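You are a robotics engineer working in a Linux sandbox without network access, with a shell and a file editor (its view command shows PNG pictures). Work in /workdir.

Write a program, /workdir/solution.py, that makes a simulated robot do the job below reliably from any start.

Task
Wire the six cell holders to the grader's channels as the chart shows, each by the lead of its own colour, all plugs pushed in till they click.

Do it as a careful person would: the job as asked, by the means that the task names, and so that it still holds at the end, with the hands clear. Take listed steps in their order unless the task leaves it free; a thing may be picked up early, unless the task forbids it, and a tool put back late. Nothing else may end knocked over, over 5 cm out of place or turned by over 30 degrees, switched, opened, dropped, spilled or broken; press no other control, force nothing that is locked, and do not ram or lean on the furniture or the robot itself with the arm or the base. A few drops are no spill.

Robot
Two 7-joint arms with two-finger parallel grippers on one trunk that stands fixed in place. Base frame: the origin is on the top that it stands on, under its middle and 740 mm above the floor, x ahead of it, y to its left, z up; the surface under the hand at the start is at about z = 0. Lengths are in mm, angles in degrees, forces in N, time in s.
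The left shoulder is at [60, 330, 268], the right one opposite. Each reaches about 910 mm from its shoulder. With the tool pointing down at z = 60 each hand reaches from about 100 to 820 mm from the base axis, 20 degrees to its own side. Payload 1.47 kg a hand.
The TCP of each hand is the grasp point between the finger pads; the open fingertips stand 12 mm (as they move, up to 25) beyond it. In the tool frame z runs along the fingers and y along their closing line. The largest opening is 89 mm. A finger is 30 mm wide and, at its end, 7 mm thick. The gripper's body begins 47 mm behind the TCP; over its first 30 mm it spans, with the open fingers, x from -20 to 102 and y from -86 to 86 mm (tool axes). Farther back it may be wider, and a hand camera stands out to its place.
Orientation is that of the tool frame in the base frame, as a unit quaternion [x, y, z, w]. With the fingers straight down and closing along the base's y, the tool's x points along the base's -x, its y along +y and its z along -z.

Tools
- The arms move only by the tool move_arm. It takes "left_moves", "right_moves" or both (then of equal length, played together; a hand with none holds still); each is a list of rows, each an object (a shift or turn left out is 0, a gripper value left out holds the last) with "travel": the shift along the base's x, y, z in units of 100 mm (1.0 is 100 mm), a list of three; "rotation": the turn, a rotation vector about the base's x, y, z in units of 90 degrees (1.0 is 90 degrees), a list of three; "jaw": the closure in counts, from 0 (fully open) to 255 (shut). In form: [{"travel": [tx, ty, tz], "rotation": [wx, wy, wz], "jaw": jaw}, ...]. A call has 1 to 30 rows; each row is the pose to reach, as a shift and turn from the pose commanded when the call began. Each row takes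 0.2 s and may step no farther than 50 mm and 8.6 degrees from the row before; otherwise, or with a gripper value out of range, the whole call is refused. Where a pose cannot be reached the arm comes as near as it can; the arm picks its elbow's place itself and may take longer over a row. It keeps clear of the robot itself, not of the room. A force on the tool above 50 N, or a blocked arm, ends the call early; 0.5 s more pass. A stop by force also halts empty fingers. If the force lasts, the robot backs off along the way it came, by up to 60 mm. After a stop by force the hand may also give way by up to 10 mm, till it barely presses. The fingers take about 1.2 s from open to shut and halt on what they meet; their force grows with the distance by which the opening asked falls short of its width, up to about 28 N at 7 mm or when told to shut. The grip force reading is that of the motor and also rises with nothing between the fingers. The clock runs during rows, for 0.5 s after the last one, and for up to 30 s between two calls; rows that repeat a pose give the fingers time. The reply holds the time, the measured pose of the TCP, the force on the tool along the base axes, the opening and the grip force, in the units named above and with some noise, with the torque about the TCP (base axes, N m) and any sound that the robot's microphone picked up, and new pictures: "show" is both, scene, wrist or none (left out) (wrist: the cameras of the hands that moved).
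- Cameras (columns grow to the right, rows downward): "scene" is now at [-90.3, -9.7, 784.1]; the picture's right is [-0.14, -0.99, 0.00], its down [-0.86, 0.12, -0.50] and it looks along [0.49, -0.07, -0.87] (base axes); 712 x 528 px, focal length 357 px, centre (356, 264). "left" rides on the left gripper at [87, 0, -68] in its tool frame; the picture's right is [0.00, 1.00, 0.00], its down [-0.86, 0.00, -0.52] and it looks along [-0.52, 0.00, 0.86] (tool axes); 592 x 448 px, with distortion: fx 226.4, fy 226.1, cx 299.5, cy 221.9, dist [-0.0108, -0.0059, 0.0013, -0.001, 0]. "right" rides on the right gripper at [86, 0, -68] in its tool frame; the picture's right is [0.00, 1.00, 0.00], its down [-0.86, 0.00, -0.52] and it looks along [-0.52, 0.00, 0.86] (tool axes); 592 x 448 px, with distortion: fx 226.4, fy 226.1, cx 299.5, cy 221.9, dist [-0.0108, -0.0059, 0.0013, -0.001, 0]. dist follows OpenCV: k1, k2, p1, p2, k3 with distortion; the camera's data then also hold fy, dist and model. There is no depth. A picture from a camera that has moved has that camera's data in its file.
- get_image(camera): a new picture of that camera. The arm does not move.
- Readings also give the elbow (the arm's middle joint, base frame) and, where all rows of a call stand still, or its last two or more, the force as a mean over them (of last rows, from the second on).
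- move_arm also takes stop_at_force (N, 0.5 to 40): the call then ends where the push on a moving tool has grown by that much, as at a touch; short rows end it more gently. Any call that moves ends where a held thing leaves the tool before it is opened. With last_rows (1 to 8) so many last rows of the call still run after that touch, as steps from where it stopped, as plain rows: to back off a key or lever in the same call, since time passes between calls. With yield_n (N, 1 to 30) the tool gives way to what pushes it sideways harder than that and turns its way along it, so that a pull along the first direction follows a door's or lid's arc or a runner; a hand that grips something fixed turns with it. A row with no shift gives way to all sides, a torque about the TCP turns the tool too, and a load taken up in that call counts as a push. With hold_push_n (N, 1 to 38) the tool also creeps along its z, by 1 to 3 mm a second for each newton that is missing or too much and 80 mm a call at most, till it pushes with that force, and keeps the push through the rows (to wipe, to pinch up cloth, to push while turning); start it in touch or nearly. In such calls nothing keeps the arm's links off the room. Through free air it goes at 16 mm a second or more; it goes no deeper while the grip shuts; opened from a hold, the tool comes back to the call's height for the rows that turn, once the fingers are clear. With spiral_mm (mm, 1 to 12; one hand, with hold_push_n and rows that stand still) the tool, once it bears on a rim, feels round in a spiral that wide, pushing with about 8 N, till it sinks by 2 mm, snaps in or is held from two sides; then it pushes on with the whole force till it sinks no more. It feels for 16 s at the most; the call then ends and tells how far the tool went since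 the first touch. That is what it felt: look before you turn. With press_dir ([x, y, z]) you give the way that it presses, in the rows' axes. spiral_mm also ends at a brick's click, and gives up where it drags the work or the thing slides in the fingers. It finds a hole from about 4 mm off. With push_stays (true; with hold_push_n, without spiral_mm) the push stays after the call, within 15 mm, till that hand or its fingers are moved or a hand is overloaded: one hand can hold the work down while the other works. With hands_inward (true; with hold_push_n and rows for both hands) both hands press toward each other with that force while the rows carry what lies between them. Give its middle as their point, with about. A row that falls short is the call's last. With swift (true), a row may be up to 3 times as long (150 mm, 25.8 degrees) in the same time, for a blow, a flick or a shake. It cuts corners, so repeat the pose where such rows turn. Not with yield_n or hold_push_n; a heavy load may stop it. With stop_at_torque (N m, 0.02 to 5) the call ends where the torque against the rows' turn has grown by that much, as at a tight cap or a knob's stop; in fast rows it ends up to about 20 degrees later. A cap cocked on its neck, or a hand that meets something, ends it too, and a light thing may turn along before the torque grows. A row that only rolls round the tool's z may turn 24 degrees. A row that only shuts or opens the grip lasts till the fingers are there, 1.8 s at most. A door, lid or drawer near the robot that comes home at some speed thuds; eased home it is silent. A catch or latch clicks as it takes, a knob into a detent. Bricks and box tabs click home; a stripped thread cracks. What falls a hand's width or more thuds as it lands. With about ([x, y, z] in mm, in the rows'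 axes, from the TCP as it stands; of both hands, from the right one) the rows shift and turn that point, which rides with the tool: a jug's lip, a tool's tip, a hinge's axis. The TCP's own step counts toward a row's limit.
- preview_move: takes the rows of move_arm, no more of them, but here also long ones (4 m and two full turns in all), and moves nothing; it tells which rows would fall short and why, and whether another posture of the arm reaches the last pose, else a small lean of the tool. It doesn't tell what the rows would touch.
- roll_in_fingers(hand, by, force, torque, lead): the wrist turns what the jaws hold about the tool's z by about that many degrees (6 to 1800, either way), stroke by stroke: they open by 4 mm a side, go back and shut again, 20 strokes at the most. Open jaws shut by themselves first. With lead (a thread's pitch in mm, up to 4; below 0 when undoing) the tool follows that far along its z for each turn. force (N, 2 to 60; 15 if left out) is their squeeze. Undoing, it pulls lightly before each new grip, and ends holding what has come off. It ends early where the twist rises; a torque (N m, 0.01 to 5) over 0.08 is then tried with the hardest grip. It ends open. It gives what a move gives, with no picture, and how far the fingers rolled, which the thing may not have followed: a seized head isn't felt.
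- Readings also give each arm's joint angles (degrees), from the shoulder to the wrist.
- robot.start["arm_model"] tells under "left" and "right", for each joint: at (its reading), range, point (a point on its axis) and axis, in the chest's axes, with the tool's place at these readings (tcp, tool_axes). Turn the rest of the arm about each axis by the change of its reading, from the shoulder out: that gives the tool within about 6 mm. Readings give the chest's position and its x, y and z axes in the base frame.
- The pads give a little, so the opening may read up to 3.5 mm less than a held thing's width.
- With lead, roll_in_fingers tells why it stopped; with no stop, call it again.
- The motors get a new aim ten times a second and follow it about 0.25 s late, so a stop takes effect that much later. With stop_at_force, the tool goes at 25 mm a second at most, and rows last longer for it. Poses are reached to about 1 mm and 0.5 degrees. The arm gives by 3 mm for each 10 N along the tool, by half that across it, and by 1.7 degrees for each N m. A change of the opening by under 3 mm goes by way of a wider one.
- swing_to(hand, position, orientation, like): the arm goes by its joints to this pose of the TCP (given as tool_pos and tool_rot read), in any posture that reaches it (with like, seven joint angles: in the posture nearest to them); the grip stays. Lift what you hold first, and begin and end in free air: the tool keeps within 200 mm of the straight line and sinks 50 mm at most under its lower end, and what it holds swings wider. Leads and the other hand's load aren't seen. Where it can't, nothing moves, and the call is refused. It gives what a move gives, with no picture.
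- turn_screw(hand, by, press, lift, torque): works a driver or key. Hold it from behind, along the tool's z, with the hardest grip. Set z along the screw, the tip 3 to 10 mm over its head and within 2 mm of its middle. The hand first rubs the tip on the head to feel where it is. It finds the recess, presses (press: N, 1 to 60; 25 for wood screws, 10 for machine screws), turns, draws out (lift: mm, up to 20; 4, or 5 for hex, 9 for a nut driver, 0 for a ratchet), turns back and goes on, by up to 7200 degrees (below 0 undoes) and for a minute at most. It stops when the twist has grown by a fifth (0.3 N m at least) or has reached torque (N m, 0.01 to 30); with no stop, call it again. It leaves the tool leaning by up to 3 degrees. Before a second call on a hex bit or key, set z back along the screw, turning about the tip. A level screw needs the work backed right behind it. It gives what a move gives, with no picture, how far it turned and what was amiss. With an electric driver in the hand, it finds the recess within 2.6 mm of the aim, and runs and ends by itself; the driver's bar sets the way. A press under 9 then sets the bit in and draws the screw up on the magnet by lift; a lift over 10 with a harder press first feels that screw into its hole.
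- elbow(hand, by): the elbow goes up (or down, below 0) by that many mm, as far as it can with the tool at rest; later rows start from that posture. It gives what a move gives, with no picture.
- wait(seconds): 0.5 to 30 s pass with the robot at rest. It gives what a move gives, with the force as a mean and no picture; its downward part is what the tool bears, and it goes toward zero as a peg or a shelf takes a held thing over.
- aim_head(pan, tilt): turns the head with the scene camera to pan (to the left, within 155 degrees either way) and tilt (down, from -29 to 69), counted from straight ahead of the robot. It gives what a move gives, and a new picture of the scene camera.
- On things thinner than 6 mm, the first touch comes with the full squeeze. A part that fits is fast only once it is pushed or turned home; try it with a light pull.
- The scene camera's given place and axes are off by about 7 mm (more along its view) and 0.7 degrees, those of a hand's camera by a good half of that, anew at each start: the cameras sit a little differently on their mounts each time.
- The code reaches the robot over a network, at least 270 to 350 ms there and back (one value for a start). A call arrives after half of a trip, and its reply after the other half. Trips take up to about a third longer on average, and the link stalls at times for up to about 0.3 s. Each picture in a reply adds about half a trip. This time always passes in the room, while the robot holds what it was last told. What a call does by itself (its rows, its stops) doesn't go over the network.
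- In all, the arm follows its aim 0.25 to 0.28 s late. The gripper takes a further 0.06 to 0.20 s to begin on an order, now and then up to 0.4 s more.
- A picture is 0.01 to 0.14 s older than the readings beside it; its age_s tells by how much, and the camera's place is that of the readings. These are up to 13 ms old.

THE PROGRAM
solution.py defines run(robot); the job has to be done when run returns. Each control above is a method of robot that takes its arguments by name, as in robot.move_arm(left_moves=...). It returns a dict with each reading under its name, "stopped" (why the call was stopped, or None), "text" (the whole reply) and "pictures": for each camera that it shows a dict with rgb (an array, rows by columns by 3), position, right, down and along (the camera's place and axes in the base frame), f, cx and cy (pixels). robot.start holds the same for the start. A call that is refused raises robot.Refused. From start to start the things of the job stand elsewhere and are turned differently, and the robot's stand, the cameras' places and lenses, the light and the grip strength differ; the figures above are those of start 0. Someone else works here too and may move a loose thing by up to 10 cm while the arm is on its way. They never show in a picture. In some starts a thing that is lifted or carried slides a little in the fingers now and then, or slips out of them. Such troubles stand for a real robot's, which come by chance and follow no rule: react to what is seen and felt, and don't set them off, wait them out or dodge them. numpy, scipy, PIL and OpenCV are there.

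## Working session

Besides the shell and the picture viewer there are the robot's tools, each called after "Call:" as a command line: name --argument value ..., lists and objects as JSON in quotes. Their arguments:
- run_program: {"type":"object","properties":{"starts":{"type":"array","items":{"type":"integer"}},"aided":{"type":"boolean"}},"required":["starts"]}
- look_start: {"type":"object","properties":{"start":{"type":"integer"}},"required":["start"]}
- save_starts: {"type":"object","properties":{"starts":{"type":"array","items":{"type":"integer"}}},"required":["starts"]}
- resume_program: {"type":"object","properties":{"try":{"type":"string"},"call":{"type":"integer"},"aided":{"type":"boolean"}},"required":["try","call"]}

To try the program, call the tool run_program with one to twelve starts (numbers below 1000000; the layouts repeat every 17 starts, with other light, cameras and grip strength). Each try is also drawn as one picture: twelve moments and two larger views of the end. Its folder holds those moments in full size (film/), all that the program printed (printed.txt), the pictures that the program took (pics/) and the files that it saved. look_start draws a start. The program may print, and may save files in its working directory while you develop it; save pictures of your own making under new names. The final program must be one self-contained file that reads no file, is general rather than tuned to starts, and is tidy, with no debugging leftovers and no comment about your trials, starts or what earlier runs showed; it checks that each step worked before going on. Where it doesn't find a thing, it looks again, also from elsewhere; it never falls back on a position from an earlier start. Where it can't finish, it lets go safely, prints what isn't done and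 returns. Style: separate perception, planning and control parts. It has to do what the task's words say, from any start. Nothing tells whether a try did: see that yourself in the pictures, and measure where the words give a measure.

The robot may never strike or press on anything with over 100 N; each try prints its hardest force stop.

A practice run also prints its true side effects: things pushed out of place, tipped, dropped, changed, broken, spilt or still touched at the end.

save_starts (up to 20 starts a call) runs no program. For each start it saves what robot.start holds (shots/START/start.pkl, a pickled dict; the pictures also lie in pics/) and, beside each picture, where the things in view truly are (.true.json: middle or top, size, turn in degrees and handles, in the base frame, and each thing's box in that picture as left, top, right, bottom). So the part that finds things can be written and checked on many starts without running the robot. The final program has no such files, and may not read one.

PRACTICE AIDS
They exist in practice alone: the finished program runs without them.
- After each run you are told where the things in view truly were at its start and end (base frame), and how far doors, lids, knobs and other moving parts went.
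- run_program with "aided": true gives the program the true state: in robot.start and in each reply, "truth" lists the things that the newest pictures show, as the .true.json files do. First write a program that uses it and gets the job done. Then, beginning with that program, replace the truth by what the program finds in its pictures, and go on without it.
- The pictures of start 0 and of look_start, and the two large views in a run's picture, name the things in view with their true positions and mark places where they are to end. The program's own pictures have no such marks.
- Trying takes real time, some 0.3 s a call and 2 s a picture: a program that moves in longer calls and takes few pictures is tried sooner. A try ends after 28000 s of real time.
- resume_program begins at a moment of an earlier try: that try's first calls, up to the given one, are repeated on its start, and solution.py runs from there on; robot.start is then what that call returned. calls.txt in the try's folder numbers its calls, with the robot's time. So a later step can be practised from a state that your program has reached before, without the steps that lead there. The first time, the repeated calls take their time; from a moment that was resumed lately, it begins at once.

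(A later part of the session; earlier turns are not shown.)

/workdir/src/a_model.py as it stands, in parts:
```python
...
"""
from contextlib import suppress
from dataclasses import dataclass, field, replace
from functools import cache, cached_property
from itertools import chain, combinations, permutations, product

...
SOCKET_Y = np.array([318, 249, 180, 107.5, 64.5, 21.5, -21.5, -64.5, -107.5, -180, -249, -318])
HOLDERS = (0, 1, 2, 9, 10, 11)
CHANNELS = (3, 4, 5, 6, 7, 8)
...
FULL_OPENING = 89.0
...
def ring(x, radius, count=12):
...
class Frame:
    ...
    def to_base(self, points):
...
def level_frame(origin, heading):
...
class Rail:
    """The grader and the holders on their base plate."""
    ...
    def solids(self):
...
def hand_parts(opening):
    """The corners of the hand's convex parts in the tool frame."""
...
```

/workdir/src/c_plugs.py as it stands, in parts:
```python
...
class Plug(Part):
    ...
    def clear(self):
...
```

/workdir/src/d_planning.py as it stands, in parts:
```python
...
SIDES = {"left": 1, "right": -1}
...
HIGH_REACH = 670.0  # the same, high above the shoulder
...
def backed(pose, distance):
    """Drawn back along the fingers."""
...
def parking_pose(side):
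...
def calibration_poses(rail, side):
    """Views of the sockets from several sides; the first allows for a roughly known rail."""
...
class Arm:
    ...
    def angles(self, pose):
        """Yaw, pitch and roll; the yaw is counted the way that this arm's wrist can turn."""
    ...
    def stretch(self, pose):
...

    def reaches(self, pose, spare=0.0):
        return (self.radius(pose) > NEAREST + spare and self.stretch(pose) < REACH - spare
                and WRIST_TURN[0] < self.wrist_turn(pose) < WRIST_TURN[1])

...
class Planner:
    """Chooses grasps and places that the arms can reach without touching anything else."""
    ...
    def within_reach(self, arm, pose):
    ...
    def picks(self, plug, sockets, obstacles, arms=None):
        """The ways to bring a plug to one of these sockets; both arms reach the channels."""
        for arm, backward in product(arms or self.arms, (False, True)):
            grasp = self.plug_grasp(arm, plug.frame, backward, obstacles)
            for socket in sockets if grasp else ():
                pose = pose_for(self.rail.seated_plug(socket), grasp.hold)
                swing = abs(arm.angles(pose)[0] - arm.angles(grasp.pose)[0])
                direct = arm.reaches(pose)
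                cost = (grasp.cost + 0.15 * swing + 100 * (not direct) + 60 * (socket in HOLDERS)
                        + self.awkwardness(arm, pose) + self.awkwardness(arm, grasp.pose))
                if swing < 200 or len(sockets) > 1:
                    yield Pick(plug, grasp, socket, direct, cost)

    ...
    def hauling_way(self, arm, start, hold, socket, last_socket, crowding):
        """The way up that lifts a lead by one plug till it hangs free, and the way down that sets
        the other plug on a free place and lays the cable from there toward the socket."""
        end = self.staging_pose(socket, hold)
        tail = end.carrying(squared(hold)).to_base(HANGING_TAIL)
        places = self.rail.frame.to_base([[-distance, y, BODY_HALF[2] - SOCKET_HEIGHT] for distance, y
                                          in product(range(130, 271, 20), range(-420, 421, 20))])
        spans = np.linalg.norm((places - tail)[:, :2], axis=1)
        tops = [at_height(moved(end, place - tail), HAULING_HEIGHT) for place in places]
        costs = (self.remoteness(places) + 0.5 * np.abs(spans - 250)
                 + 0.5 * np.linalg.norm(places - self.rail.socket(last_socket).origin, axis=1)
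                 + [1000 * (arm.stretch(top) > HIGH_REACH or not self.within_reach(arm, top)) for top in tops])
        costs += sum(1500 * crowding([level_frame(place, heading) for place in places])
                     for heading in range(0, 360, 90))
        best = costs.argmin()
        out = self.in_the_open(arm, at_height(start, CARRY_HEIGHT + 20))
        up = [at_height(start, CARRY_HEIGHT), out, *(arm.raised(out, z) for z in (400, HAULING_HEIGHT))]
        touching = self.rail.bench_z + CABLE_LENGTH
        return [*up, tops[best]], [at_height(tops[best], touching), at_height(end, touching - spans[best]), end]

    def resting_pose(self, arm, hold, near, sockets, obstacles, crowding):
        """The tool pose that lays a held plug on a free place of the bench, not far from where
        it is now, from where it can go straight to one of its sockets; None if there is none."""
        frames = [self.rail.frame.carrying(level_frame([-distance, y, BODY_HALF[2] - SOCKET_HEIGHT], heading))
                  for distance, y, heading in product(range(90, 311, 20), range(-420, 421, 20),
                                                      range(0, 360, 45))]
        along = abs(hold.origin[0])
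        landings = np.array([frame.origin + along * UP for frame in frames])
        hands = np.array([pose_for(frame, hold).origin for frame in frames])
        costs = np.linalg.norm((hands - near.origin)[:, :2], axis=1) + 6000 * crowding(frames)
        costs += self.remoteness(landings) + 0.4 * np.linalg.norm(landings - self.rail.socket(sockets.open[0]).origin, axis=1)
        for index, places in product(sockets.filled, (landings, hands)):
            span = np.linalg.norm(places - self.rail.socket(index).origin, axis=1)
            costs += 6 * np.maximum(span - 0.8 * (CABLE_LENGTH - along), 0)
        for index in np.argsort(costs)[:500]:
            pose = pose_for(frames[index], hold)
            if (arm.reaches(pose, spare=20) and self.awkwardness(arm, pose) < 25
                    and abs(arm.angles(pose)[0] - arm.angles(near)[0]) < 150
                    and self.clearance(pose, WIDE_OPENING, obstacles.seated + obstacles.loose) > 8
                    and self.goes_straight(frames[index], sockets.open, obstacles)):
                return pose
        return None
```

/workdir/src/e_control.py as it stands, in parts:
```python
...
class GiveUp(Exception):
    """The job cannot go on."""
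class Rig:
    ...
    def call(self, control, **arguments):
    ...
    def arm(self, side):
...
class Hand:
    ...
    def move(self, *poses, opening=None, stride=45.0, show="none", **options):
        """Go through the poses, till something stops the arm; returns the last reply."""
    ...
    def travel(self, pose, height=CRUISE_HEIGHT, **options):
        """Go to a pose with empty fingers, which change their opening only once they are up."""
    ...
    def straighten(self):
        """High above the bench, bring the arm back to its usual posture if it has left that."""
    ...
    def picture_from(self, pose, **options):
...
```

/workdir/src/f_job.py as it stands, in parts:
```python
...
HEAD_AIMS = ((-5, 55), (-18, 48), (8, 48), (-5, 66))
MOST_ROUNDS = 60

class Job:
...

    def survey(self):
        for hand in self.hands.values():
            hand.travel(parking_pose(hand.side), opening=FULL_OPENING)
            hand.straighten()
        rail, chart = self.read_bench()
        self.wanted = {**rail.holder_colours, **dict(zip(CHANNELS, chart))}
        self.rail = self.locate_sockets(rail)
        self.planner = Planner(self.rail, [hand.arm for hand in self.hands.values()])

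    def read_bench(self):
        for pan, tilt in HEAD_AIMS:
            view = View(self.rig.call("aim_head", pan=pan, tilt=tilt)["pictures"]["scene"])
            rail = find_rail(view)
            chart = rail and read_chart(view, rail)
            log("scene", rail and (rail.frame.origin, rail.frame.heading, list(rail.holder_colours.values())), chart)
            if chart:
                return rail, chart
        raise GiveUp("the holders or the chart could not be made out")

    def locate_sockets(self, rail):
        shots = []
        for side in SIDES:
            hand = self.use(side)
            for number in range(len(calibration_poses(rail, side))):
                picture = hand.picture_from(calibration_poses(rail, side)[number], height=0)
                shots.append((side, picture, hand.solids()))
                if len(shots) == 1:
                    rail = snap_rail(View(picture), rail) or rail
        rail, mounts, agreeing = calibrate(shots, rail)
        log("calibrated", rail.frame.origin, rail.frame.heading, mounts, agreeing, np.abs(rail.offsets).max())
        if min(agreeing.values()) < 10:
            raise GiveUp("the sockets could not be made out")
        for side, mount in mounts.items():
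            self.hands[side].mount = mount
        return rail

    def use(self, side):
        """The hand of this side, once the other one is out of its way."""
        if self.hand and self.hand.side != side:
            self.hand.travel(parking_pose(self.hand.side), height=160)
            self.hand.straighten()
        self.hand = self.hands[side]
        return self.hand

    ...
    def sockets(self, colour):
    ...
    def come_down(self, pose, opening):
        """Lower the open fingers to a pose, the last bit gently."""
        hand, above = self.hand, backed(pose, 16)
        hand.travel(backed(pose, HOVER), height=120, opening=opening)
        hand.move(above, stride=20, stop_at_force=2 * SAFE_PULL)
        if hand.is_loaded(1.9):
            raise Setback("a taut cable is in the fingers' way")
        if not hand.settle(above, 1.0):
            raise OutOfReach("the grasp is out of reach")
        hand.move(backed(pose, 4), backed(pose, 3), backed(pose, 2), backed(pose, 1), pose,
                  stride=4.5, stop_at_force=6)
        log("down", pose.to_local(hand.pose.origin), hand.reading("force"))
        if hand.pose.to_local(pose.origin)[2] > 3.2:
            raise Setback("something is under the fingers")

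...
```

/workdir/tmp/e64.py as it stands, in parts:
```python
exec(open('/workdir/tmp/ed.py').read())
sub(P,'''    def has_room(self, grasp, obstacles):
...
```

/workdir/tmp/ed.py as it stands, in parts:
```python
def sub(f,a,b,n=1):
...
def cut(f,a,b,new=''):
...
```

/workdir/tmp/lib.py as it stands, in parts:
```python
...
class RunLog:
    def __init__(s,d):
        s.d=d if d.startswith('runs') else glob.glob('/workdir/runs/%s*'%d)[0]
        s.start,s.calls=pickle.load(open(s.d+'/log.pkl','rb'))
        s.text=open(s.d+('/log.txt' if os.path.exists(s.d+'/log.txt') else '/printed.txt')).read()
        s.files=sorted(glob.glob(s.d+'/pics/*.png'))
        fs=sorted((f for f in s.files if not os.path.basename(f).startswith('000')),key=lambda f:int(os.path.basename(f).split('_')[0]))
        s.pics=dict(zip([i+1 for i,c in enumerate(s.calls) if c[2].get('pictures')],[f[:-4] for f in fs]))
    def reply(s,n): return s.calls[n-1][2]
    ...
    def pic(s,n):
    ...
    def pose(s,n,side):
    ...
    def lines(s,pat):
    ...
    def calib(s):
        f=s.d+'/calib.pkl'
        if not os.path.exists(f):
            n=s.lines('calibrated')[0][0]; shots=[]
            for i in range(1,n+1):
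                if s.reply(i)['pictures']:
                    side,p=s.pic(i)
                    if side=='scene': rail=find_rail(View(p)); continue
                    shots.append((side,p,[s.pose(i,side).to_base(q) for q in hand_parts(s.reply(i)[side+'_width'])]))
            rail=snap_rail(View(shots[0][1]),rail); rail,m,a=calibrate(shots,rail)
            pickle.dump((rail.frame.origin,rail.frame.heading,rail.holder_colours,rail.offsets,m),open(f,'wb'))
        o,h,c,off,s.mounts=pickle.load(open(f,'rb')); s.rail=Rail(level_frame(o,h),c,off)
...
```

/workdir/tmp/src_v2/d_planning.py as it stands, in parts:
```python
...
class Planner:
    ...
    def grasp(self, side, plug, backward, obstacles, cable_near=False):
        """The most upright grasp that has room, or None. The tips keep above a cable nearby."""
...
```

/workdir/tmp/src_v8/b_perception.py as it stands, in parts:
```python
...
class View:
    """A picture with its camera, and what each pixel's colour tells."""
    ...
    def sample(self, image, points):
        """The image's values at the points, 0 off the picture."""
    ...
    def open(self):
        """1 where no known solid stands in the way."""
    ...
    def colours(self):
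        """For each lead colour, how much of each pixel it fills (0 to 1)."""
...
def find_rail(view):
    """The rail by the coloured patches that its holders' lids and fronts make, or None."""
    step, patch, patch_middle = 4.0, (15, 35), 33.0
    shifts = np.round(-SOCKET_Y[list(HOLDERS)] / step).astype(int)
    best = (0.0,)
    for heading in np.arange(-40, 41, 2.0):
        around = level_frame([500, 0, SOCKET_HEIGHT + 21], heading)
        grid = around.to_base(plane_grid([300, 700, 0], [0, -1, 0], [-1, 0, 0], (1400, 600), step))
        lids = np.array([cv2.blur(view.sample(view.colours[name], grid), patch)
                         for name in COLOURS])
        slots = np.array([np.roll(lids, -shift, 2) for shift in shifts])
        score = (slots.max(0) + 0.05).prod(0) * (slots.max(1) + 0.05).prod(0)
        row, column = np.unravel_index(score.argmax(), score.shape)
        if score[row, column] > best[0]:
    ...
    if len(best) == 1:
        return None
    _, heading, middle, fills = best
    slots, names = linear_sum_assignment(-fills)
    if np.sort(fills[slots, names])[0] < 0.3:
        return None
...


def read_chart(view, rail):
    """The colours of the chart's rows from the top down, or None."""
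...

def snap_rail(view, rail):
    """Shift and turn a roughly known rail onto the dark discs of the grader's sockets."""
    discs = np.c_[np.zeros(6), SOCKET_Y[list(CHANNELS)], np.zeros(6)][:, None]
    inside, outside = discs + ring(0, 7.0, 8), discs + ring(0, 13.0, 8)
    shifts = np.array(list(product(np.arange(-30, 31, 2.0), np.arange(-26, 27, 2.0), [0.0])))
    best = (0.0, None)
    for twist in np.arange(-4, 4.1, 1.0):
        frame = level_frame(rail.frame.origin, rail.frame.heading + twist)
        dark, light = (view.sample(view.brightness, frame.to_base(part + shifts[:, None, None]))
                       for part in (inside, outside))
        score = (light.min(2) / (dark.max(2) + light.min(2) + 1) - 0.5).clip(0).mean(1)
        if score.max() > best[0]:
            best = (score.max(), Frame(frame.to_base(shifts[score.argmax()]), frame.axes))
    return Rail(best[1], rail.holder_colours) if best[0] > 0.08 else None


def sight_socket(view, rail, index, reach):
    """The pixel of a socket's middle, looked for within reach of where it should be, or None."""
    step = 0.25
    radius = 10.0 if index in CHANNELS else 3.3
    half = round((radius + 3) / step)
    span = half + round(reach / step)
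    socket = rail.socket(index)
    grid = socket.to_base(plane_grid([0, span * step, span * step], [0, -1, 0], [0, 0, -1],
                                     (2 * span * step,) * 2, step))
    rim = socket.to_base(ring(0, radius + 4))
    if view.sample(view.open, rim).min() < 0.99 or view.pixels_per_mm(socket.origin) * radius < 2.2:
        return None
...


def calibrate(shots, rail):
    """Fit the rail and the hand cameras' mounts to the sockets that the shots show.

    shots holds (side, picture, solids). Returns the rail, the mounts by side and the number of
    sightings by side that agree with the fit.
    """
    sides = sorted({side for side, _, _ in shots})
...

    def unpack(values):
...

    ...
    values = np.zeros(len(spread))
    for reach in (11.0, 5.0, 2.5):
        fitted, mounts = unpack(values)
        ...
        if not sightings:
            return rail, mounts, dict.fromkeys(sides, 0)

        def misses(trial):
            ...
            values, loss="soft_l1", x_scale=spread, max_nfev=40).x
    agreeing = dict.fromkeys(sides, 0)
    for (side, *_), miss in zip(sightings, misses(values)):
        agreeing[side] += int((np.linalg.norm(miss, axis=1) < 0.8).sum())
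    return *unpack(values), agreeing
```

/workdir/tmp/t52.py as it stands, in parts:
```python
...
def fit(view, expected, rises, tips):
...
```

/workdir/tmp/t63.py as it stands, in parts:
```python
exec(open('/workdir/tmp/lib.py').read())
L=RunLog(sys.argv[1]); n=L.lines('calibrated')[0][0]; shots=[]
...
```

```bash
cd /workdir; for x in 023_start2:115 023_start4:102 023_start10:557 024_start39:174 024_start41:299 025_start67:357 025_start75:70; do r=${x%:*}; n=${x#*:}; echo == $r; python tmp/rounds.py $r -a | grep -A3 "^ *$n [PD]" | cut -c1-200; done; sed -n '/^\[70\]/,/^\[100\]/p' runs/025_start75/log.txt | cut -c1-200 | head -20; python tmp/calls.py 025_start75 75 92 | cut -c1-200
```

```text
== 023_start2
  115 P pur(224,-161,111) r>11 @119 sw60 h1 slid[0,0,0] g14.6 * pull3 * pull5 !!the lead is caught
  137 D pur(286,-298,117) r>148 @141 h0 g3.8 * pull1 *
  161 P pur(334,-289,99) r>11 @164 g13.4 (2.25,-2.0) OK
  182 P gre(278,84,-81) r>7 @185 h1 down[0,2,-2] g13.3 (-0.75,0.0) OK
== 023_start4
  102 P whi(229,-254,123) l>1 @105 sw5 h6 down[-2,0,-2] slid[-2,1,-2] g13.1 * pull2 * pull4 * !!the lead is caught
  122 P whi(232,-266,114) l>1 @125 dip-10 z15 g12.7 (-1.5,8.0) OK
  145 P red(260,-149,-99) r>4 @148 sw5 h7 slid[-2,-1,0] g13.6 haul [245.4 -14.8 549.4] * pull1 * pull1 * pull1 * pull0 * pull1 !!the plug slipped out
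  168 P pur(175,-190,102) l>8 @172 g13.2 haul [265.4 45.2 552.1] pull2 (-0.5,1.0) OK
== 023_start10
  557 P pur(219,-137,75) r>11 @561 b0.63/0.69 sw40 slid[2,2,-1] g13.0 * pull5 !!the lead is caught * shed [222.4 -144.6 125.3] [3.5, 3.1, -1.0] * shed [220.7 -146.4 117.8] [3.9, 2.8, -0.3]
  582 D pur(201,-215,86) l>76 @586 h0 g2.8
  606 P pur(349,-301,-57) r>11 @611 down[0,2,-1] g13.0 (1.5,0.0) OK
  630 P gre(274,90,-105) r>7 @633 g13.2 (-3.0,-1.0) OK swing
== 024_start39
  174 P blu(278,-102,-108) r>2 @177 z12 sw10 slid[0,0,0] g13.2 (3.0,-7.0) * pull2 * pull2 * pull3 * pull3 * pull3 * pull4 * pull3 * pull4 * !!the lead is caught
  210 D blu(312,-8,-39) r>156 @213 h0 g3.7
  230 P blu(313,73,84) l>2 @234 g13.0 (-1.25,0.0) OK
  249 P yel(351,-191,78) l>5 @252 g13.1 (-1.75,0.0) OK
== 024_start41
  299 P whi(264,-362,-87) r>1 @302 dip-10 z12 g18.4 * pull2 * pull4 !!the lead is caught
  318 D whi(234,-293,-81) l>60 @322 h0 g2.7 swing
  340 P whi(251,-65,-18) l>1 @343 dip20 z12 sw14 h2 slid[-1,0,0] g12.9 (-4.0,5.0) NOCLICK [3.3 0.4 0.8] (-0.5,5.0) NOCLICK [4.2 0.6 0.2] lay aside [300.4 80.4 33.2]
  372 P whi(298,79,33) l>1 @375 g18.0 (3.0,-8.0) OK
== 025_start67
  357 P blu(220,-54,-102) r>2 @361 dip30 z14 g13.2 (-3.25,2.0) * !!the lead is caught swing
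  392 P blu(211,-34,-78) r>2 @395 g13.3 (-2.0,0.0) OK END [0, 1, 2, 3, 4, 5, 6, 7, 8, 9, 10, 11] failed 
== 025_start75
  70 P yel(381,-134,0) r>5 g13.1 <pop> note unplugged 0.64 ['pop'] haul [244.9 -535.3 552. ] <thud> (-3.5,-3.0) OK
  98 P yel(260,-529,-153) r>9 @103 g18.7 (3.0,-2.0) OK
  120 P gre(298,-41,-84) r>7 @123 h2 g13.0 (-1.75,0.0) OK
  139 P gre(341,-37,-96) r>10 @142 roll12 INDIRECT g14.5 lay aside [261.1 -31.5 27.4] *
[70] plugs [('purple', 138.0, -215.0, 105, 1.0), ('purple', 177.0, -206.0, 105, 1.0), ('red', 246.0, -134.0, -99, 1.0), ('white', 235.0, -262.0, 99, 1.0), ('white', 277.0, -249.0, 114, 1.0), ('blue', 
[70] ranks {'red': 2.8, 'yellow': 2.6, 'green': 0.0, 'blue': 3.1, 'purple': 0.1, 'white': 2.4}
[70] task Pick yellow [ 381.  -133.8   35.7] 0.01 right [ 0. -0.  0.] 5 True cost -55.0 HAUL
[74] down [-1.2  0.7 -0.4] [-0.1, -0.1, -0.5]
[75] gripped 13.1
[76] HEARD pop
[76] note unplugged 0.64 ['pop']
[76] haul [ 244.9 -535.3  552. ]
[80] HEARD thud
[89] edges [57. 44. 63. 99. 69.]
[89] held 13.5 (-3.5, -3.0) [-7.5  0.  20. ]
[94] pushed [ 2.5  0.1 -0.6] ['thud', 'snap'] 13.5
[98] plugs [('purple', 177.0, -206.0, 105, 1.0), ('white', 259.0, -180.0, 45, 1.0), ('red', 246.0, -134.0, -96, 0.9), ('red', 285.0, -139.0, -99, 1.0), ('yellow', 260.0, -529.0, -153, 0.9), ('blue', 1
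[98] ranks {'red': 2.8, 'yellow': 3.0, 'green': 0.0, 'blue': 3.5, 'purple': 0.0, 'white': 4.1}
[98] task Pick yellow [ 260.  -529.3    6.2] -153.0 right [-333.   -0.    0.] 9 True cost -411.03 
[103] close look [ 260.6 -529.6    7.2] -150.0 dip -0.0 0.99 0.75
[103] grasp [-330.   -0.    0.] opening 28.0 z 26.68 sweep 0.0 hindrance 0.0 direct True
[107] down [-1.4 -0.1  0.4] [-0.5, 0.0, 0.6]
[108] gripped 18.7 [ 1.4  0.3 -0.4] [ 8.   0.1 19.1]
[112] edges [ 0. 16. 71. 38.]
75 r t240 1 rows last [0 0 0] [0 0 0] 255 {} -> [ 374.4 -133.2   56. ] [-0.3 -0.   0. ] w 13.1 F [0.3, -0.7, -0.1]   
76 r t242 9 rows last [-24.6   0.3   0.1] [ 0.   0.  -0.2] None {'stop_at_force': 20.0} -> [ 349.6 -133.8   56.1] [-0.3  0.1  0. ] w 13.1 F [1.5, 0.0, 0.0] pop  
77 r t245 2 rows last [ 0.1 -0.4 44. ] [-0.  -0.1  0. ] None {'stop_at_force': 3.5} -> [ 349.5 -133.9  100.3] [-0.3 -0.   0. ] w 12.6 F [0.4, 0.6, -0.4]   
78 r t251 6 rows last [-124.7    0.    19.9] [-0. -0.  0.] None {'stop_at_force': 3.5} -> [ 224.6 -134.5  120.1] [-0.3 -0.   0. ] w 12.6 F [0.2, -0.9, -0.7]   
79 r t263 12 rows last [  0.1   0.2 280. ] [-0. -0.  0.] None {'stop_at_force': 3.5} -> [ 224.7 -133.5  400.4] [-0.3  0.1  0. ] w 12.6 F [0.6, -0.3, -1.7]   
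80 r t271 7 rows last [  0.   -0.1 171.9] [-0.  0.  0.] None {'stop_at_force': 3.5} -> [ 224.3 -134.   572. ] [-0.3 -0.   0. ] w 12.6 F [0.2, -0.5, -0.2] thud  
81 r t277 18 rows last [  21.7 -138.9    0. ] [   0.     0.  -124.5] None {'stop_at_force': 3.5} -> [ 247.1 -272.1  571.8] [-124.9    0.3   -0.3] w 13.5 F [0.1, -0.1, -0.1]   
82 r t284 17 rows last [  20.3 -131.4    0.1] [  -0.1   -0.1 -117.6] None {'stop_at_force': 3.5} -> [ 266.1 -403.5  571.6] [-242.5    0.3   -0.1] w 13.5 F [-0.3, -0.1, -0.2]   
83 r t290 17 rows last [  20.8 -131.4    0.1] [  -0.1    0.1 -117.5] None {'stop_at_force': 3.5} -> [ 287.2 -535.3  571.6] [-360.1    0.    -0.1] w 13.5 F [-0.2, -0.4, -1.0]   
84 get_image {'camera': 'scene'}
85 r t300 20 rows last [   0.1  115.8 -178. ] [  0.    0.  103.9] None {'stop_at_force': 5.5} -> [ 287.2 -419.7  393.7] [-256.     0.     0.2] w 13.5 F [0.1, 0.0, 0.1]   
86 r t310 19 rows last [   0.1  146.8 -146.6] [  0.1  -0.  131.5] None {'stop_at_force': 5.5} -> [ 288.5 -272.   246.9] [-124.6    0.    -0.2] w 13.5 F [0.3, -0.1, 0.2]   
87 r t319 19 rows last [  -0.3  138.7 -147.1] [  0.   -0.  124.6] None {'stop_at_force': 5.5} -> [ 287.9 -132.9   99.8] [-0.3 -0.1 -0.2] w 13.5 F [0.0, -0.8, -0.5]   
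88 r t320 1 rows last [-0.1 -0.3  0.1] [ 0.1 -0.   0.1] None {'stop_at_force': 3.5} -> [ 287.4 -133.8   99.8] [ 0.3 -0.1 -0.2] w 13.5 F [1.1, -1.3, -0.3]   
89 r t321 1 rows last [0 0 0] [0 0 0] None {'show': 'wrist'} -> [ 287.5 -133.8   99.8] [ 0.3 -0.1 -0.2] w 13.5 F [0.4, 0.2, -0.2]   
90 r t325 3 rows last [71.   0.   0.1] [ 0.1 -0.1 -0.2] None {'stop_at_force': 3.5} -> [ 359.5 -133.7   99.2] [-0.3  0.3  0.2] w 13.5 F [0.6, -0.4, 0.1]   
91 r t328 2 rows last [ -0.3  -0.  -41.8] [-0.1  0.1  0.1] None {'stop_at_force': 3.5} -> [ 357.5 -134.5   58.6] [0.3 0.2 0.1] w 13.5 F [1.1, 0.8, -0.1]   
92 r t328 1 rows last [ 0.3  0.2 -0.2] [-0.   0.1 -0.1] None {} -> [ 358.1 -134.2   58.7] [-0.2 -0.3  0.2] w 13.5 F [-0.3, 0.6, 0.0]   
```

```bash
cd /workdir; cp -r src tmp/src_v9; cat > tmp/e65.py <<'E'
exec(open('/workdir/tmp/ed.py').read())
cut(B,'def snap_rail(view, rail):','def sight_socket','''def snap_rail(view, rail):
    """Shift and turn a roughly known rail onto the dark discs of the grader's sockets.

    The holders' colours tell one disc from the next. The camera's place is least sure along its
    view, so that is tried out too.
    """
    discs = np.outer(SOCKET_Y[list(CHANNELS)], [0, 1, 0])[:, None]
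    inside, outside = discs + ring(0, 7.0, 8), discs + ring(0, 13.0, 8)
    fronts = {name: [[0, SOCKET_Y[index] + y, 0] for y in (-20, 20)] for index, name in rail.holder_colours.items()}
    shifts = np.array(list(product(np.arange(-40, 41, 2.0), np.arange(-40, 41, 2.0), [0.0])))
    best = (0.0, None)
    for twist, depth in product(np.arange(-4, 4.1, 1.0), np.arange(-18, 19, 6.0)):
        frame = level_frame(rail.frame.origin, rail.frame.heading + twist)
        seen = Frame(frame.origin + depth * view.frame.axes[:, 2], frame.axes)
        dark, light = (view.sample(view.brightness, seen.to_base(part + shifts[:, None, None]))
                       for part in (inside, outside))
        coloured = np.mean([view.sample(view.colours[name], seen.to_base(front + shifts[:, None])).min(1)
                            for name, front in fronts.items()], 0)
        score = (light.min(2) / (dark.max(2) + light.min(2) + 1) - 0.5).clip(0).mean(1) * (coloured > 0.3)
        if score.max() > best[0]:
            best = (score.max(), Frame(frame.to_base(shifts[score.argmax()]), frame.axes))
    log("snap", best[0])
    return Rail(best[1], rail.holder_colours) if best[0] > 0.05 else None


''')
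sub(B,'''    shots holds (side, picture, solids). Returns the rail, the mounts by side and the number of
    sightings by side that agree with the fit.
''','''    shots holds (side, picture, solids). Returns the rail and the mounts by side, or None unless
    the fit agrees with each camera's sightings of the channels and the holders.
''')
sub(B,'for reach in (11.0, 5.0, 2.5):','for reach in (15.0, 15.0, 8.0, 4.0, 2.5):')
sub(B,'''            return rail, mounts, dict.fromkeys(sides, 0)
''','''            return None
''')
cut(B,'''    agreeing = dict.fromkeys(sides, 0)
''','''    return *unpack(values), agreeing
''','''    agreeing = Counter((side, index in HOLDERS) for (side, _, seen, _), miss in zip(sightings, misses(values))
                       for index, pixels in zip(seen, miss) if np.linalg.norm(pixels) < 0.8)
    log("agreeing", dict(agreeing))
    enough = all(agreeing[side, False] > 10 and agreeing[side, True] > 3 for side in sides)
''')
sub(B,'''    return *unpack(values), agreeing
''','''    return unpack(values) if enough else None
''')
sub(A,'from contextlib import suppress','from collections import Counter\nfrom contextlib import suppress')
cut(J,'    def survey(self):','    def use(self, side):','''    def survey(self):
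        """Find the holders, the chart and the sockets; if that fails, look anew in another way."""
        for (pan, tilt), sides in zip(HEAD_AIMS, cycle(permutations(SIDES))):
            for hand in self.hands.values():
                hand.travel(parking_pose(hand.side), opening=FULL_OPENING)
                hand.straighten()
            self.hand = None
            view = View(self.rig.call("aim_head", pan=pan, tilt=tilt)["pictures"]["scene"])
            rail = find_rail(view)
            chart = rail and read_chart(view, rail)
            log("scene", rail and (rail.frame.origin, rail.frame.heading, list(rail.holder_colours.values())), chart)
            self.rail = chart and self.locate_sockets(rail, sides)
            if self.rail:
                self.wanted = {**rail.holder_colours, **dict(zip(CHANNELS, chart))}
                self.planner = Planner(self.rail, [hand.arm for hand in self.hands.values()])
                return
        raise GiveUp("the holders, the chart or the sockets could not be made out")

    def locate_sockets(self, rail, sides):
        """The rail as the hand cameras see it from near by, or None."""
        shots = []
        for side in sides:
            hand = self.use(side)
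            for number in range(len(calibration_poses(rail, side))):
                picture = hand.picture_from(calibration_poses(rail, side)[number], height=0)
                shots.append((side, picture, hand.solids()))
                rail = snap_rail(View(picture), rail) if len(shots) == 1 else rail
                if rail is None:
                    return None
        rail, mounts = calibrate(shots, rail) or (None, {})
        log("calibrated", rail and (rail.frame.origin, rail.frame.heading, mounts, np.abs(rail.offsets).max()))
        for side, mount in mounts.items():
            self.hands[side].mount = mount
        return rail

''')
sub(A,'combinations, permutations','combinations, cycle, permutations')
sub(J,'MOST_ROUNDS = 60','MOST_ROUNDS = 85')
sub(P,'''                 + [1000 * (arm.stretch(top) > HIGH_REACH or not self.within_reach(arm, top)) for top in tops])
''','''                 + [1000 * (arm.stretch(top) > HIGH_REACH or not self.within_reach(arm, top)
                            or arm.swing(top, end) > 90) for top in tops])
''')
sub(P,'''    def reaches(self, pose, spare=0.0):''','''    def swing(self, start, end):
        """How far the hand has to turn between two poses."""
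        return abs(self.angles(end)[0] - self.angles(start)[0])

    def reaches(self, pose, spare=0.0):''')
sub(P,'swing = abs(arm.angles(pose)[0] - arm.angles(grasp.pose)[0])','swing = arm.swing(grasp.pose, pose)')
sub(P,'and abs(arm.angles(pose)[0] - arm.angles(near)[0]) < 150','and arm.swing(near, pose) < 150')
sub(J,'''        hand.move(backed(pose, 4), backed(pose, 3), backed(pose, 2), backed(pose, 1), pose,
                  stride=4.5, stop_at_force=6)
''','''        hand.move(*(backed(pose, left) for left in (5, 4, 3, 2.4, 1.8, 1.2, 0.6, 0)), stride=4.5, stop_at_force=6)
''')
sub('/workdir/tmp/lib.py','rail,m,a=calibrate(shots,rail)','rail,m=calibrate(shots,rail)')
E
cat tmp/ed.py; python tmp/e65.py; sed -n '/^def calibrate/,$p' src/b_perception.py | tail -20
cat > tmp/t64.py <<'E'
# offline test of the calibration with perturbed rough rails
exec(open('/workdir/tmp/lib.py').read())
LOG=[]
def log(*a): LOG.append(a)
rng=np.random.default_rng(int(sys.argv[1]))
for d in sys.argv[2:]:
    L=RunLog(d); n=L.lines('calibrated')[0][0]; shots=[]
    for i in range(1,n+1):
        if L.reply(i)['pictures']:
            side,p=L.pic(i)
            if side=='scene': rail=find_rail(View(p)); continue
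            shots.append((side,p,[L.pose(i,side).to_base(q) for q in hand_parts(L.reply(i)[side+'_width'])]))
    out=[]
    for k in (0,6):
        LOG.clear(); t=time.time()
        rough=Rail(level_frame(rail.frame.origin+(k>0)*np.r_[rng.uniform(-15,15,2),0],rail.frame.heading),rail.holder_colours)
        r=snap_rail(View(shots[k][1]),rough); t1=time.time()-t
        c=r and calibrate(shots,r)
        if not c: print(d,k,'FAIL',r and r.frame.origin,LOG); continue
        a=LOG[-1][1]
        print(d,k,'scene',(rough.frame.origin-c[0].frame.origin)[:2],'snap %.2f'%LOG[0][1],(r.frame.origin-c[0].frame.origin)[:2],c[0].frame.origin,[a.get((s,h),0) for s in SIDES for h in (False,True)],c[1]['left'][:3],c[1]['right'][:3],'%.0f %.0f'%(t1,time.time()-t),flush=True)
E
python tmp/t64.py 0 025_start58 025_start51
```

```text
def sub(f,a,b,n=1):
    s=open(f).read(); assert s.count(a)>=1,(f,a); 
    if n==1: assert s.count(a)==1,(f,a,s.count(a))
    open(f,'w').write(s.replace(a,b))
def cut(f,a,b,new=''):
    s=open(f).read(); i=s.index(a); j=s.index(b,i); open(f,'w').write(s[:i]+new+s[j:])
A,B,C,P,E_,J=['/workdir/src/'+f for f in ('a_model.py','b_perception.py','c_plugs.py','d_planning.py','e_control.py','f_job.py')]
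            if seen:
                sightings.append((side, picture, list(seen), np.array(list(seen.values()))))
        if not sightings:
            return None

        def misses(trial):
            fitted, mounts = unpack(trial)
            places = np.array([fitted.socket(i).origin for i in range(count)])
            return [View(picture, mounts[side]).project(places[seen]) - pixels
                    for side, picture, seen, pixels in sightings]

        values = least_squares(
            lambda trial: np.r_[np.concatenate(misses(trial)).ravel() / 0.25, trial / spread],
            values, loss="soft_l1", x_scale=spread, max_nfev=40).x
    agreeing = Counter((side, index in HOLDERS) for (side, _, seen, _), miss in zip(sightings, misses(values))
                       for index, pixels in zip(seen, miss) if np.linalg.norm(pixels) < 0.8)
    log("agreeing", dict(agreeing))
    enough = all(agreeing[side, False] > 10 and agreeing[side, True] > 3 for side in sides)
    return unpack(values) if enough else None

025_start58 0 scene [-16.7  26.9] snap 0.21 [-6.7 -3.1] [ 395.7 -154.9   36.5] [24, 14, 27, 17] [  1.1   5.4 -16.4] [-1.3 -2.2 -0.1] 1 9
025_start58 6 scene [-30.4  12.4] snap 0.26 [ 5.4 -0.3] [ 395.7 -154.9   36.5] [24, 14, 27, 17] [  1.1   5.4 -16.4] [-1.3 -2.2 -0.1] 1 7
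025_start51 0 scene [ 5.  -6.7] snap 0.27 [-3.  -6.7] [444.1 -55.1  35.5] [26, 16, 23, 15] [ 6.2  1.6 -1.3] [ 2.  -2.9 -2.3] 1 8
025_start51 6 scene [8.2 0.2] snap 0.26 [ 4.2 -1.8] [444.1 -55.1  35.5] [26, 16, 23, 15] [ 6.2  1.6 -1.3] [ 2.  -2.9 -2.3] 1 8
```

```bash
cd /workdir; sed -i 's/np.arange(-40, 41, 2.0), np.arange(-40, 41, 2.0)/np.arange(-44, 45, 2.0), np.arange(-50, 51, 2.0)/' src/b_perception.py; R=$(ls runs | grep "^02[345]_" | sed 's/^/runs\//'); A=$(echo "$R" | awk 'NR%2'); B=$(echo "$R" | awk 'NR%2==0'); export OMP_NUM_THREADS=1 OPENBLAS_NUM_THREADS=1; (timeout 560 python tmp/t64.py 1 $A > tmp/o1.txt 2>&1 & timeout 560 python tmp/t64.py 2 $B > tmp/o2.txt 2>&1; wait); cat tmp/o1.txt tmp/o2.txt | sed 's/runs\///' | cut -c1-170
```

```text
023_start0 0 scene [-2.4 11.3] snap 0.27 [-2.4  3.3] [445.4 -55.3  36.3] [26, 13, 25, 18] [-2.3 -0.4  4.2] [-0.7 -3.  -9.5] 2 8
023_start0 6 scene [-13.   24.7] snap 0.28 [3.4 1. ] [445.4 -55.3  36.3] [26, 13, 25, 18] [-2.3 -0.4  4.2] [-0.7 -3.  -9.5] 2 8
023_start10 0 scene [-1.1 -6.9] snap 0.27 [ 0.9 -0.9] [444.1  -5.1  36.1] [25, 17, 25, 17] [ 1.3 -0.5 -2.2] [ 1.5  4.5 -0.3] 2 8
023_start10 6 scene [ 8.8 -9.6] snap 0.23 [-5.1 -1.4] [444.1  -5.1  36.1] [25, 17, 25, 17] [ 1.3 -0.5 -2.2] [ 1.5  4.5 -0.3] 2 9
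023_start14 0 scene [-4.   5.9] snap 0.25 [2.1 2. ] [ 395.  -105.9   35.9] [27, 16, 25, 15] [-2.8 -1.8 -4.7] [-1.8 -3.2 -1.1] 2 8
023_start14 6 scene [3.6 7. ] snap 0.28 [1.6 1. ] [ 395.  -105.9   35.9] [27, 16, 25, 15] [-2.8 -1.8 -4.7] [-1.8 -3.2 -1.1] 2 9
023_start16 0 scene [-13.4  11.2] snap 0.19 [2.8 1.5] [444.4 -55.2  36. ] [25, 14, 27, 17] [-1.7 -0.9 -1.6] [ 4.2 -2.2 -4.8] 2 9
023_start16 6 scene [-19.3   9.8] snap 0.26 [ 2.7 -4.2] [444.4 -55.2  36. ] [25, 14, 27, 17] [-1.7 -0.9 -1.6] [ 4.2 -2.2 -4.8] 2 10
023_start4 0 scene [ 3.7 -5.1] snap 0.26 [5.7 0.9] [ 395.3 -154.9   37. ] [27, 14, 27, 13] [-0.4 -0.7  1.3] [0.1 0.3 1.6] 2 10
023_start4 6 scene [ -5.2 -12.3] snap 0.28 [-3.2 -0.3] [ 395.3 -154.9   37. ] [27, 14, 27, 13] [-0.4 -0.7  1.3] [0.1 0.3 1.6] 2 10
023_start7 0 scene [-8.1 -0.7] snap 0.28 [-4.   3.3] [ 395.1 -155.3   36.2] [24, 14, 25, 16] [-4.9  0.1  5.1] [ 3.2  2.1 -1.4] 2 10
023_start7 6 scene [-8.6 13.8] snap 0.21 [-4.9 -4.3] [ 395.1 -155.3   36.2] [24, 14, 25, 16] [-4.9  0.1  5.1] [ 3.2  2.1 -1.4] 2 10
024_start36 0 scene [-21.8   2.4] snap 0.28 [ 2.2 -5.6] [444.8 -54.4  36.4] [25, 13, 25, 16] [ 3.3 -2.8  8.6] [ 3.9  4.2 -1.7] 2 10
024_start36 6 scene [-20.6  -4.3] snap 0.29 [-6.6 -4.3] [444.8 -54.4  36.4] [25, 13, 25, 16] [ 3.3 -2.8  8.6] [ 3.9  4.2 -1.7] 2 10
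024_start38 0 scene [20.3  7.8] snap 0.25 [-1.7  3.8] [ 394.7 -155.8   36. ] [27, 12, 28, 18] [-3.2 -1.6  0.4] [ 3.7 -3.8 -5.8] 2 10
024_start38 6 scene [20.8 -3.7] snap 0.29 [ 6.8 -3.7] [ 394.7 -155.8   36. ] [27, 12, 28, 18] [-3.2 -1.6  0.4] [ 3.7 -3.8 -5.8] 2 11
024_start40 0 scene [-5.5  3.2] snap 0.26 [ 0.5 -0.8] [444.5 -55.2  35.8] [24, 15, 25, 15] [ 2.  -1.7  0.2] [-0.8 -2.2  1.1] 2 9
024_start40 6 scene [-2.1 15.7] snap 0.26 [2.1 1.8] [444.5 -55.2  35.8] [24, 15, 25, 15] [ 2.  -1.7  0.2] [-0.8 -2.2  1.1] 2 9
024_start42 0 scene [-8.9  2.8] snap 0.19 [-0.9  0.8] [443.9 -54.8  35.8] [25, 18, 25, 15] [-1.5  3.1 -1.8] [ 2.8 -2.6 -1.7] 2 9
024_start42 6 scene [-10.1 -10.3] snap 0.28 [ 1.9 -2.3] [443.9 -54.8  35.8] [25, 18, 25, 15] [-1.5  3.1 -1.8] [ 2.8 -2.6 -1.7] 2 9
024_start44 0 scene [ 9.6 16.3] snap 0.28 [ 3.6 -1.7] [445.4  -4.3  36.6] [26, 16, 27, 16] [ 0.1 -2.  -0.8] [-0.4 -3.5  1.9] 2 9
024_start44 6 scene [12.4  9.1] snap 0.29 [ 6.4 -0.9] [445.4  -4.3  36.6] [26, 16, 27, 16] [ 0.1 -2.  -0.8] [-0.4 -3.5  1.9] 2 9
024_start47 0 scene [11.   4.8] snap 0.29 [-5.  -3.2] [ 444.  -104.8   36.2] [25, 17, 25, 15] [ 4.3  5.9 -3.8] [-2.7 -1.7 -1. ] 2 10
024_start47 6 scene [11.3 12.4] snap 0.20 [3.3 2.4] [ 444.  -104.8   36.2] [25, 17, 25, 15] [ 4.3  5.9 -3.8] [-2.7 -1.7 -1. ] 2 9
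025_start51 0 scene [ 5.  -6.7] snap 0.27 [-3.  -6.7] [444.1 -55.1  35.5] [26, 16, 23, 15] [ 6.2  1.6 -1.3] [ 2.  -2.9 -2.3] 2 10
025_start51 6 scene [10.5  2. ] snap 0.26 [ 4.5 -2. ] [444.1 -55.2  35.4] [26, 16, 23, 16] [ 6.2  1.5 -1.2] [ 1.8 -2.6 -2.4] 2 9
025_start55 0 scene [-0.3  6.6] snap 0.27 [ 1.8 -1.4] [ 395.3 -154.6   36.3] [24, 16, 25, 16] [-0.5  1.6  1.7] [1.  0.8 0.7] 2 9
025_start55 6 scene [-9.6 -6. ] snap 0.28 [-3.6 -2. ] [ 395.3 -154.6   36.3] [24, 16, 25, 16] [-0.5  1.6  1.7] [1.  0.8 0.7] 2 9
025_start58 0 scene [-16.7  26.9] snap 0.21 [-6.7 -3.1] [ 395.7 -154.9   36.5] [24, 14, 27, 17] [  1.1   5.4 -16.4] [-1.3 -2.2 -0.1] 2 11
025_start58 6 scene [-5.4 26. ] snap 0.24 [ 6.2 -0.2] [ 395.7 -154.9   36.5] [24, 14, 27, 17] [  1.1   5.4 -16.4] [-1.3 -2.2 -0.1] 2 10
025_start63 0 scene [22.9 -5. ] snap 0.27 [0.9 1. ] [444.1 -55.   36. ] [27, 15, 27, 16] [ 0.2 -0.3  0.8] [ 0.3 -0.1  1.5] 2 10
025_start63 6 scene [27.3  1.6] snap 0.26 [-2.7  1.6] [444.1 -55.   36. ] [27, 15, 27, 16] [ 0.2 -0.3  0.8] [ 0.3 -0.1  1.5] 2 10
025_start66 0 scene [5.7 6.1] snap 0.20 [-4.3 -1.9] [445.3 -54.1  36.6] [26, 13, 27, 15] [0.5 2.8 4.3] [ 0.6 -2.7  7.4] 2 10
025_start66 6 scene [-2.8 10.3] snap 0.25 [3.2 0.3] [445.3 -54.1  36.6] [26, 13, 27, 15] [0.5 2.8 4.3] [ 0.6 -2.7  7.4] 2 10
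025_start72 0 scene [ 20.7 -16.8] snap 0.25 [-1.3 -0.8] [ 394.3 -155.2   36.1] [27, 15, 24, 13] [-0.4  0.3 -5. ] [2.9 4.6 3.4] 2 10
025_start72 6 scene [ 10.2 -17.3] snap 0.18 [-7.8 -3.3] [ 394.3 -155.2   36.1] [27, 15, 24, 13] [-0.4  0.3 -5. ] [2.9 4.6 3.4] 2 10
023_start1 0 scene [10.2  0.8] snap 0.28 [-1.8  2.8] [ 444.8 -104.8   36.1] [27, 16, 24, 18] [-4.3  0.2  2.5] [-1.2  3.3 -2.7] 2 8
023_start1 6 scene [ 19.6 -11.5] snap 0.28 [-2.4  0.5] [ 444.8 -104.8   36.1] [27, 16, 24, 18] [-4.3  0.2  2.5] [-1.2  3.3 -2.7] 2 8
023_start12 0 scene [-13.8  -0.3] snap 0.20 [-1.8  1.7] [444.8 -55.7  36. ] [25, 14, 26, 16] [-3.8  1.5  2.8] [-2.2 -4.5  2.8] 2 8
023_start12 6 scene [-23.2 -13.7] snap 0.26 [4.8 2.3] [444.8 -55.7  36. ] [25, 14, 26, 16] [-3.8  1.5  2.8] [-2.2 -4.5  2.8] 2 9
023_start15 0 scene [10.5 -4.3] snap 0.27 [-1.5 -0.3] [444.5 -55.7  36. ] [26, 13, 27, 15] [0.1 0.7 7.6] [ 2.  -2.7  3.8] 2 8
023_start15 6 scene [ 12.3 -14.8] snap 0.27 [ 4.3 -0.8] [444.5 -55.7  36. ] [26, 13, 27, 15] [0.1 0.7 7.6] [ 2.  -2.7  3.8] 2 9
023_start2 0 scene [2.5 6. ] snap 0.24 [4.5 4. ] [444.5 -54.   35.9] [27, 16, 25, 15] [-3.2 -3.   0.4] [ 3.8  0.3 -1.6] 2 10
023_start2 6 scene [ 0.1 10. ] snap 0.27 [-0.1 -2. ] [444.5 -54.   35.9] [27, 16, 25, 15] [-3.2 -3.   0.4] [ 3.8  0.3 -1.6] 2 10
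023_start6 0 scene [-10.2  -8.5] snap 0.22 [1.5 3.7] [445.2 -55.5  36.1] [20, 10, 24, 18] [-0.9 -0.5  1.6] [ 3.5 -0.6 -3.3] 2 9
023_start6 6 scene [-13.5 -17.9] snap 0.26 [-3.2 -2.1] [445.2 -55.5  36.1] [20, 10, 24, 18] [-0.9 -0.5  1.6] [ 3.5 -0.6 -3.3] 2 10
023_start9 0 scene [ 2.5 -4.6] snap 0.27 [-1.5 -0.6] [444.5 -55.4  35.6] [26, 14, 24, 16] [0.7 0.4 8. ] [ 2.  -2.4  4.5] 2 10
023_start9 6 scene [14.2  3.7] snap 0.28 [ 4.2 -4.3] [444.5 -55.4  35.6] [26, 14, 24, 16] [0.7 0.4 8. ] [ 2.  -2.4  4.5] 2 10
024_start37 0 scene [22.9 -1.2] snap 0.24 [-5.1  2.8] [444.1 -54.8  35.8] [26, 11, 27, 16] [-2.2  3.5  7.1] [ 0.8 -3.1  3.4] 2 10
024_start37 6 scene [22.   4.6] snap 0.28 [ 4.  -3.4] [444.1 -54.8  35.8] [26, 11, 27, 16] [-2.2  3.5  7.1] [ 0.8 -3.1  3.4] 2 9
024_start39 0 scene [7.  3.5] snap 0.28 [-1.  -4.5] [444.  -55.5  36.2] [26, 18, 26, 15] [ 4.6 -0.2 -5.1] [ 2.6 -1.3  2.6] 2 10
024_start39 6 scene [-2. 15.] snap 0.27 [ 2. -3.] [444.  -55.5  36.2] [26, 18, 26, 15] [ 4.6 -0.2 -5.1] [ 2.6 -1.3  2.6] 2 9
024_start41 0 scene [  4.4 -16.5] snap 0.23 [2.7 3.5] [ 394.6 -155.5   36.1] [28, 15, 24, 15] [ -3.6  -2.  -12. ] [-0.4  2.1  2.5] 2 10
024_start41 6 scene [  8.7 -19.3] snap 0.28 [-3.3 -1.3] [ 394.6 -155.5   36.1] [28, 15, 24, 15] [ -3.6  -2.  -12. ] [-0.4  2.1  2.5] 2 10
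024_start43 0 scene [-5.1 -4.7] snap 0.21 [ 4.9 -0.7] [444.1 -55.3  36.2] [26, 13, 25, 16] [ 1.5 -3.6  0.7] [ 0.2  0.4 -0.7] 2 10
024_start43 6 scene [ 5.8 -6.6] snap 0.29 [-2.2 -0.6] [444.1 -55.3  36.2] [26, 13, 25, 16] [ 1.5 -3.6  0.7] [ 0.2  0.4 -0.7] 2 9
024_start45 0 scene [-14.4   5.8] snap 0.22 [1.5 1.5] [ 444.8 -104.3   36.3] [25, 17, 27, 16] [-1.  -1.2 -4.4] [-1.8 -2.9 -0.2] 2 8
024_start45 6 scene [-4.5  5.8] snap 0.27 [3.5 1.8] [ 444.8 -104.3   36.3] [25, 17, 27, 16] [-1.  -1.2 -4.4] [-1.8 -2.9 -0.2] 2 10
024_start49 0 scene [ 1.5 10.5] snap 0.29 [ 1.5 -1.5] [445.5 -54.5  36.4] [27, 15, 27, 13] [-1.4 -2.2  0. ] [-0.6 -1.5  9.4] 2 9
024_start49 6 scene [2.2 2. ] snap 0.27 [0.2 0. ] [445.5 -54.5  36.4] [27, 15, 27, 13] [-1.4 -2.2  0. ] [-0.6 -1.5  9.4] 2 9
025_start52 0 scene [17.6 13. ] snap 0.23 [-2.4 -1. ] [ 445.4 -105.    36.4] [26, 16, 24, 14] [ 3.6  1.5 -0.7] [-1.6  1.5 -3.8] 2 9
025_start52 6 scene [23.6 11.7] snap 0.21 [-4.4  3.7] [ 445.4 -105.    36.4] [26, 16, 24, 14] [ 3.6  1.5 -0.7] [-1.6  1.5 -3.8] 2 9
025_start57 0 scene [1.9 2.4] snap 0.26 [-4.1  0.4] [445.1 -54.4  36.6] [24, 15, 25, 15] [1.6 2.4 0.8] [ 1.8 -0.1  5.7] 2 9
025_start57 6 scene [-1.5 16.6] snap 0.28 [-1.5 -1.4] [445.1 -54.4  36.6] [24, 15, 25, 15] [1.6 2.4 0.8] [ 1.8 -0.1  5.7] 2 9
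025_start60 0 scene [13.6 12. ] snap 0.21 [-6.1 -2.4] [445.4 -56.   36.5] [26, 11, 25, 15] [1.7 3.8 3.7] [-3.2  1.3 -1.6] 2 9
025_start60 6 scene [10.8  2.9] snap 0.21 [-3.1  0.6] [445.4 -56.   36.5] [26, 11, 25, 15] [1.7 3.8 3.7] [-3.2  1.3 -1.6] 2 10
025_start65 0 scene [ 0.1 12.2] snap 0.28 [-2.1 -1.8] [ 394.9 -104.2   36.5] [24, 15, 26, 15] [4.5 1.8 5.6] [ 0.2 -1.6 -1.2] 2 10
025_start65 6 scene [3.2 0.5] snap 0.28 [3.2 0.5] [ 394.9 -104.2   36.5] [24, 15, 26, 15] [4.5 1.8 5.6] [ 0.2 -1.6 -1.2] 2 10
025_start67 0 scene [ 2.9 -5.2] snap 0.28 [-1.1 -1.2] [444.1 -54.8  35.8] [25, 17, 24, 16] [ 1.9  0.7 -8. ] [-0.5  3.3  6. ] 2 10
025_start67 6 scene [-9.1 -6.7] snap 0.27 [-3.1 -0.7] [444.1 -54.8  35.8] [25, 17, 24, 16] [ 1.9  0.7 -8. ] [-0.5  3.3  6. ] 2 9
025_start75 0 scene [  4.1 -12.8] snap 0.28 [-1.9 -6.8] [ 394.9 -155.2   35.7] [26, 14, 23, 15] [3.7 0.9 6.3] [-3.9  1.  -4.1] 2 9
025_start75 6 scene [4.3 0.4] snap 0.20 [-3.7  4.5] [ 394.9 -155.2   35.7] [26, 14, 23, 15] [3.7 0.9 6.3] [-3.9  1.  -4.1] 2 10
```

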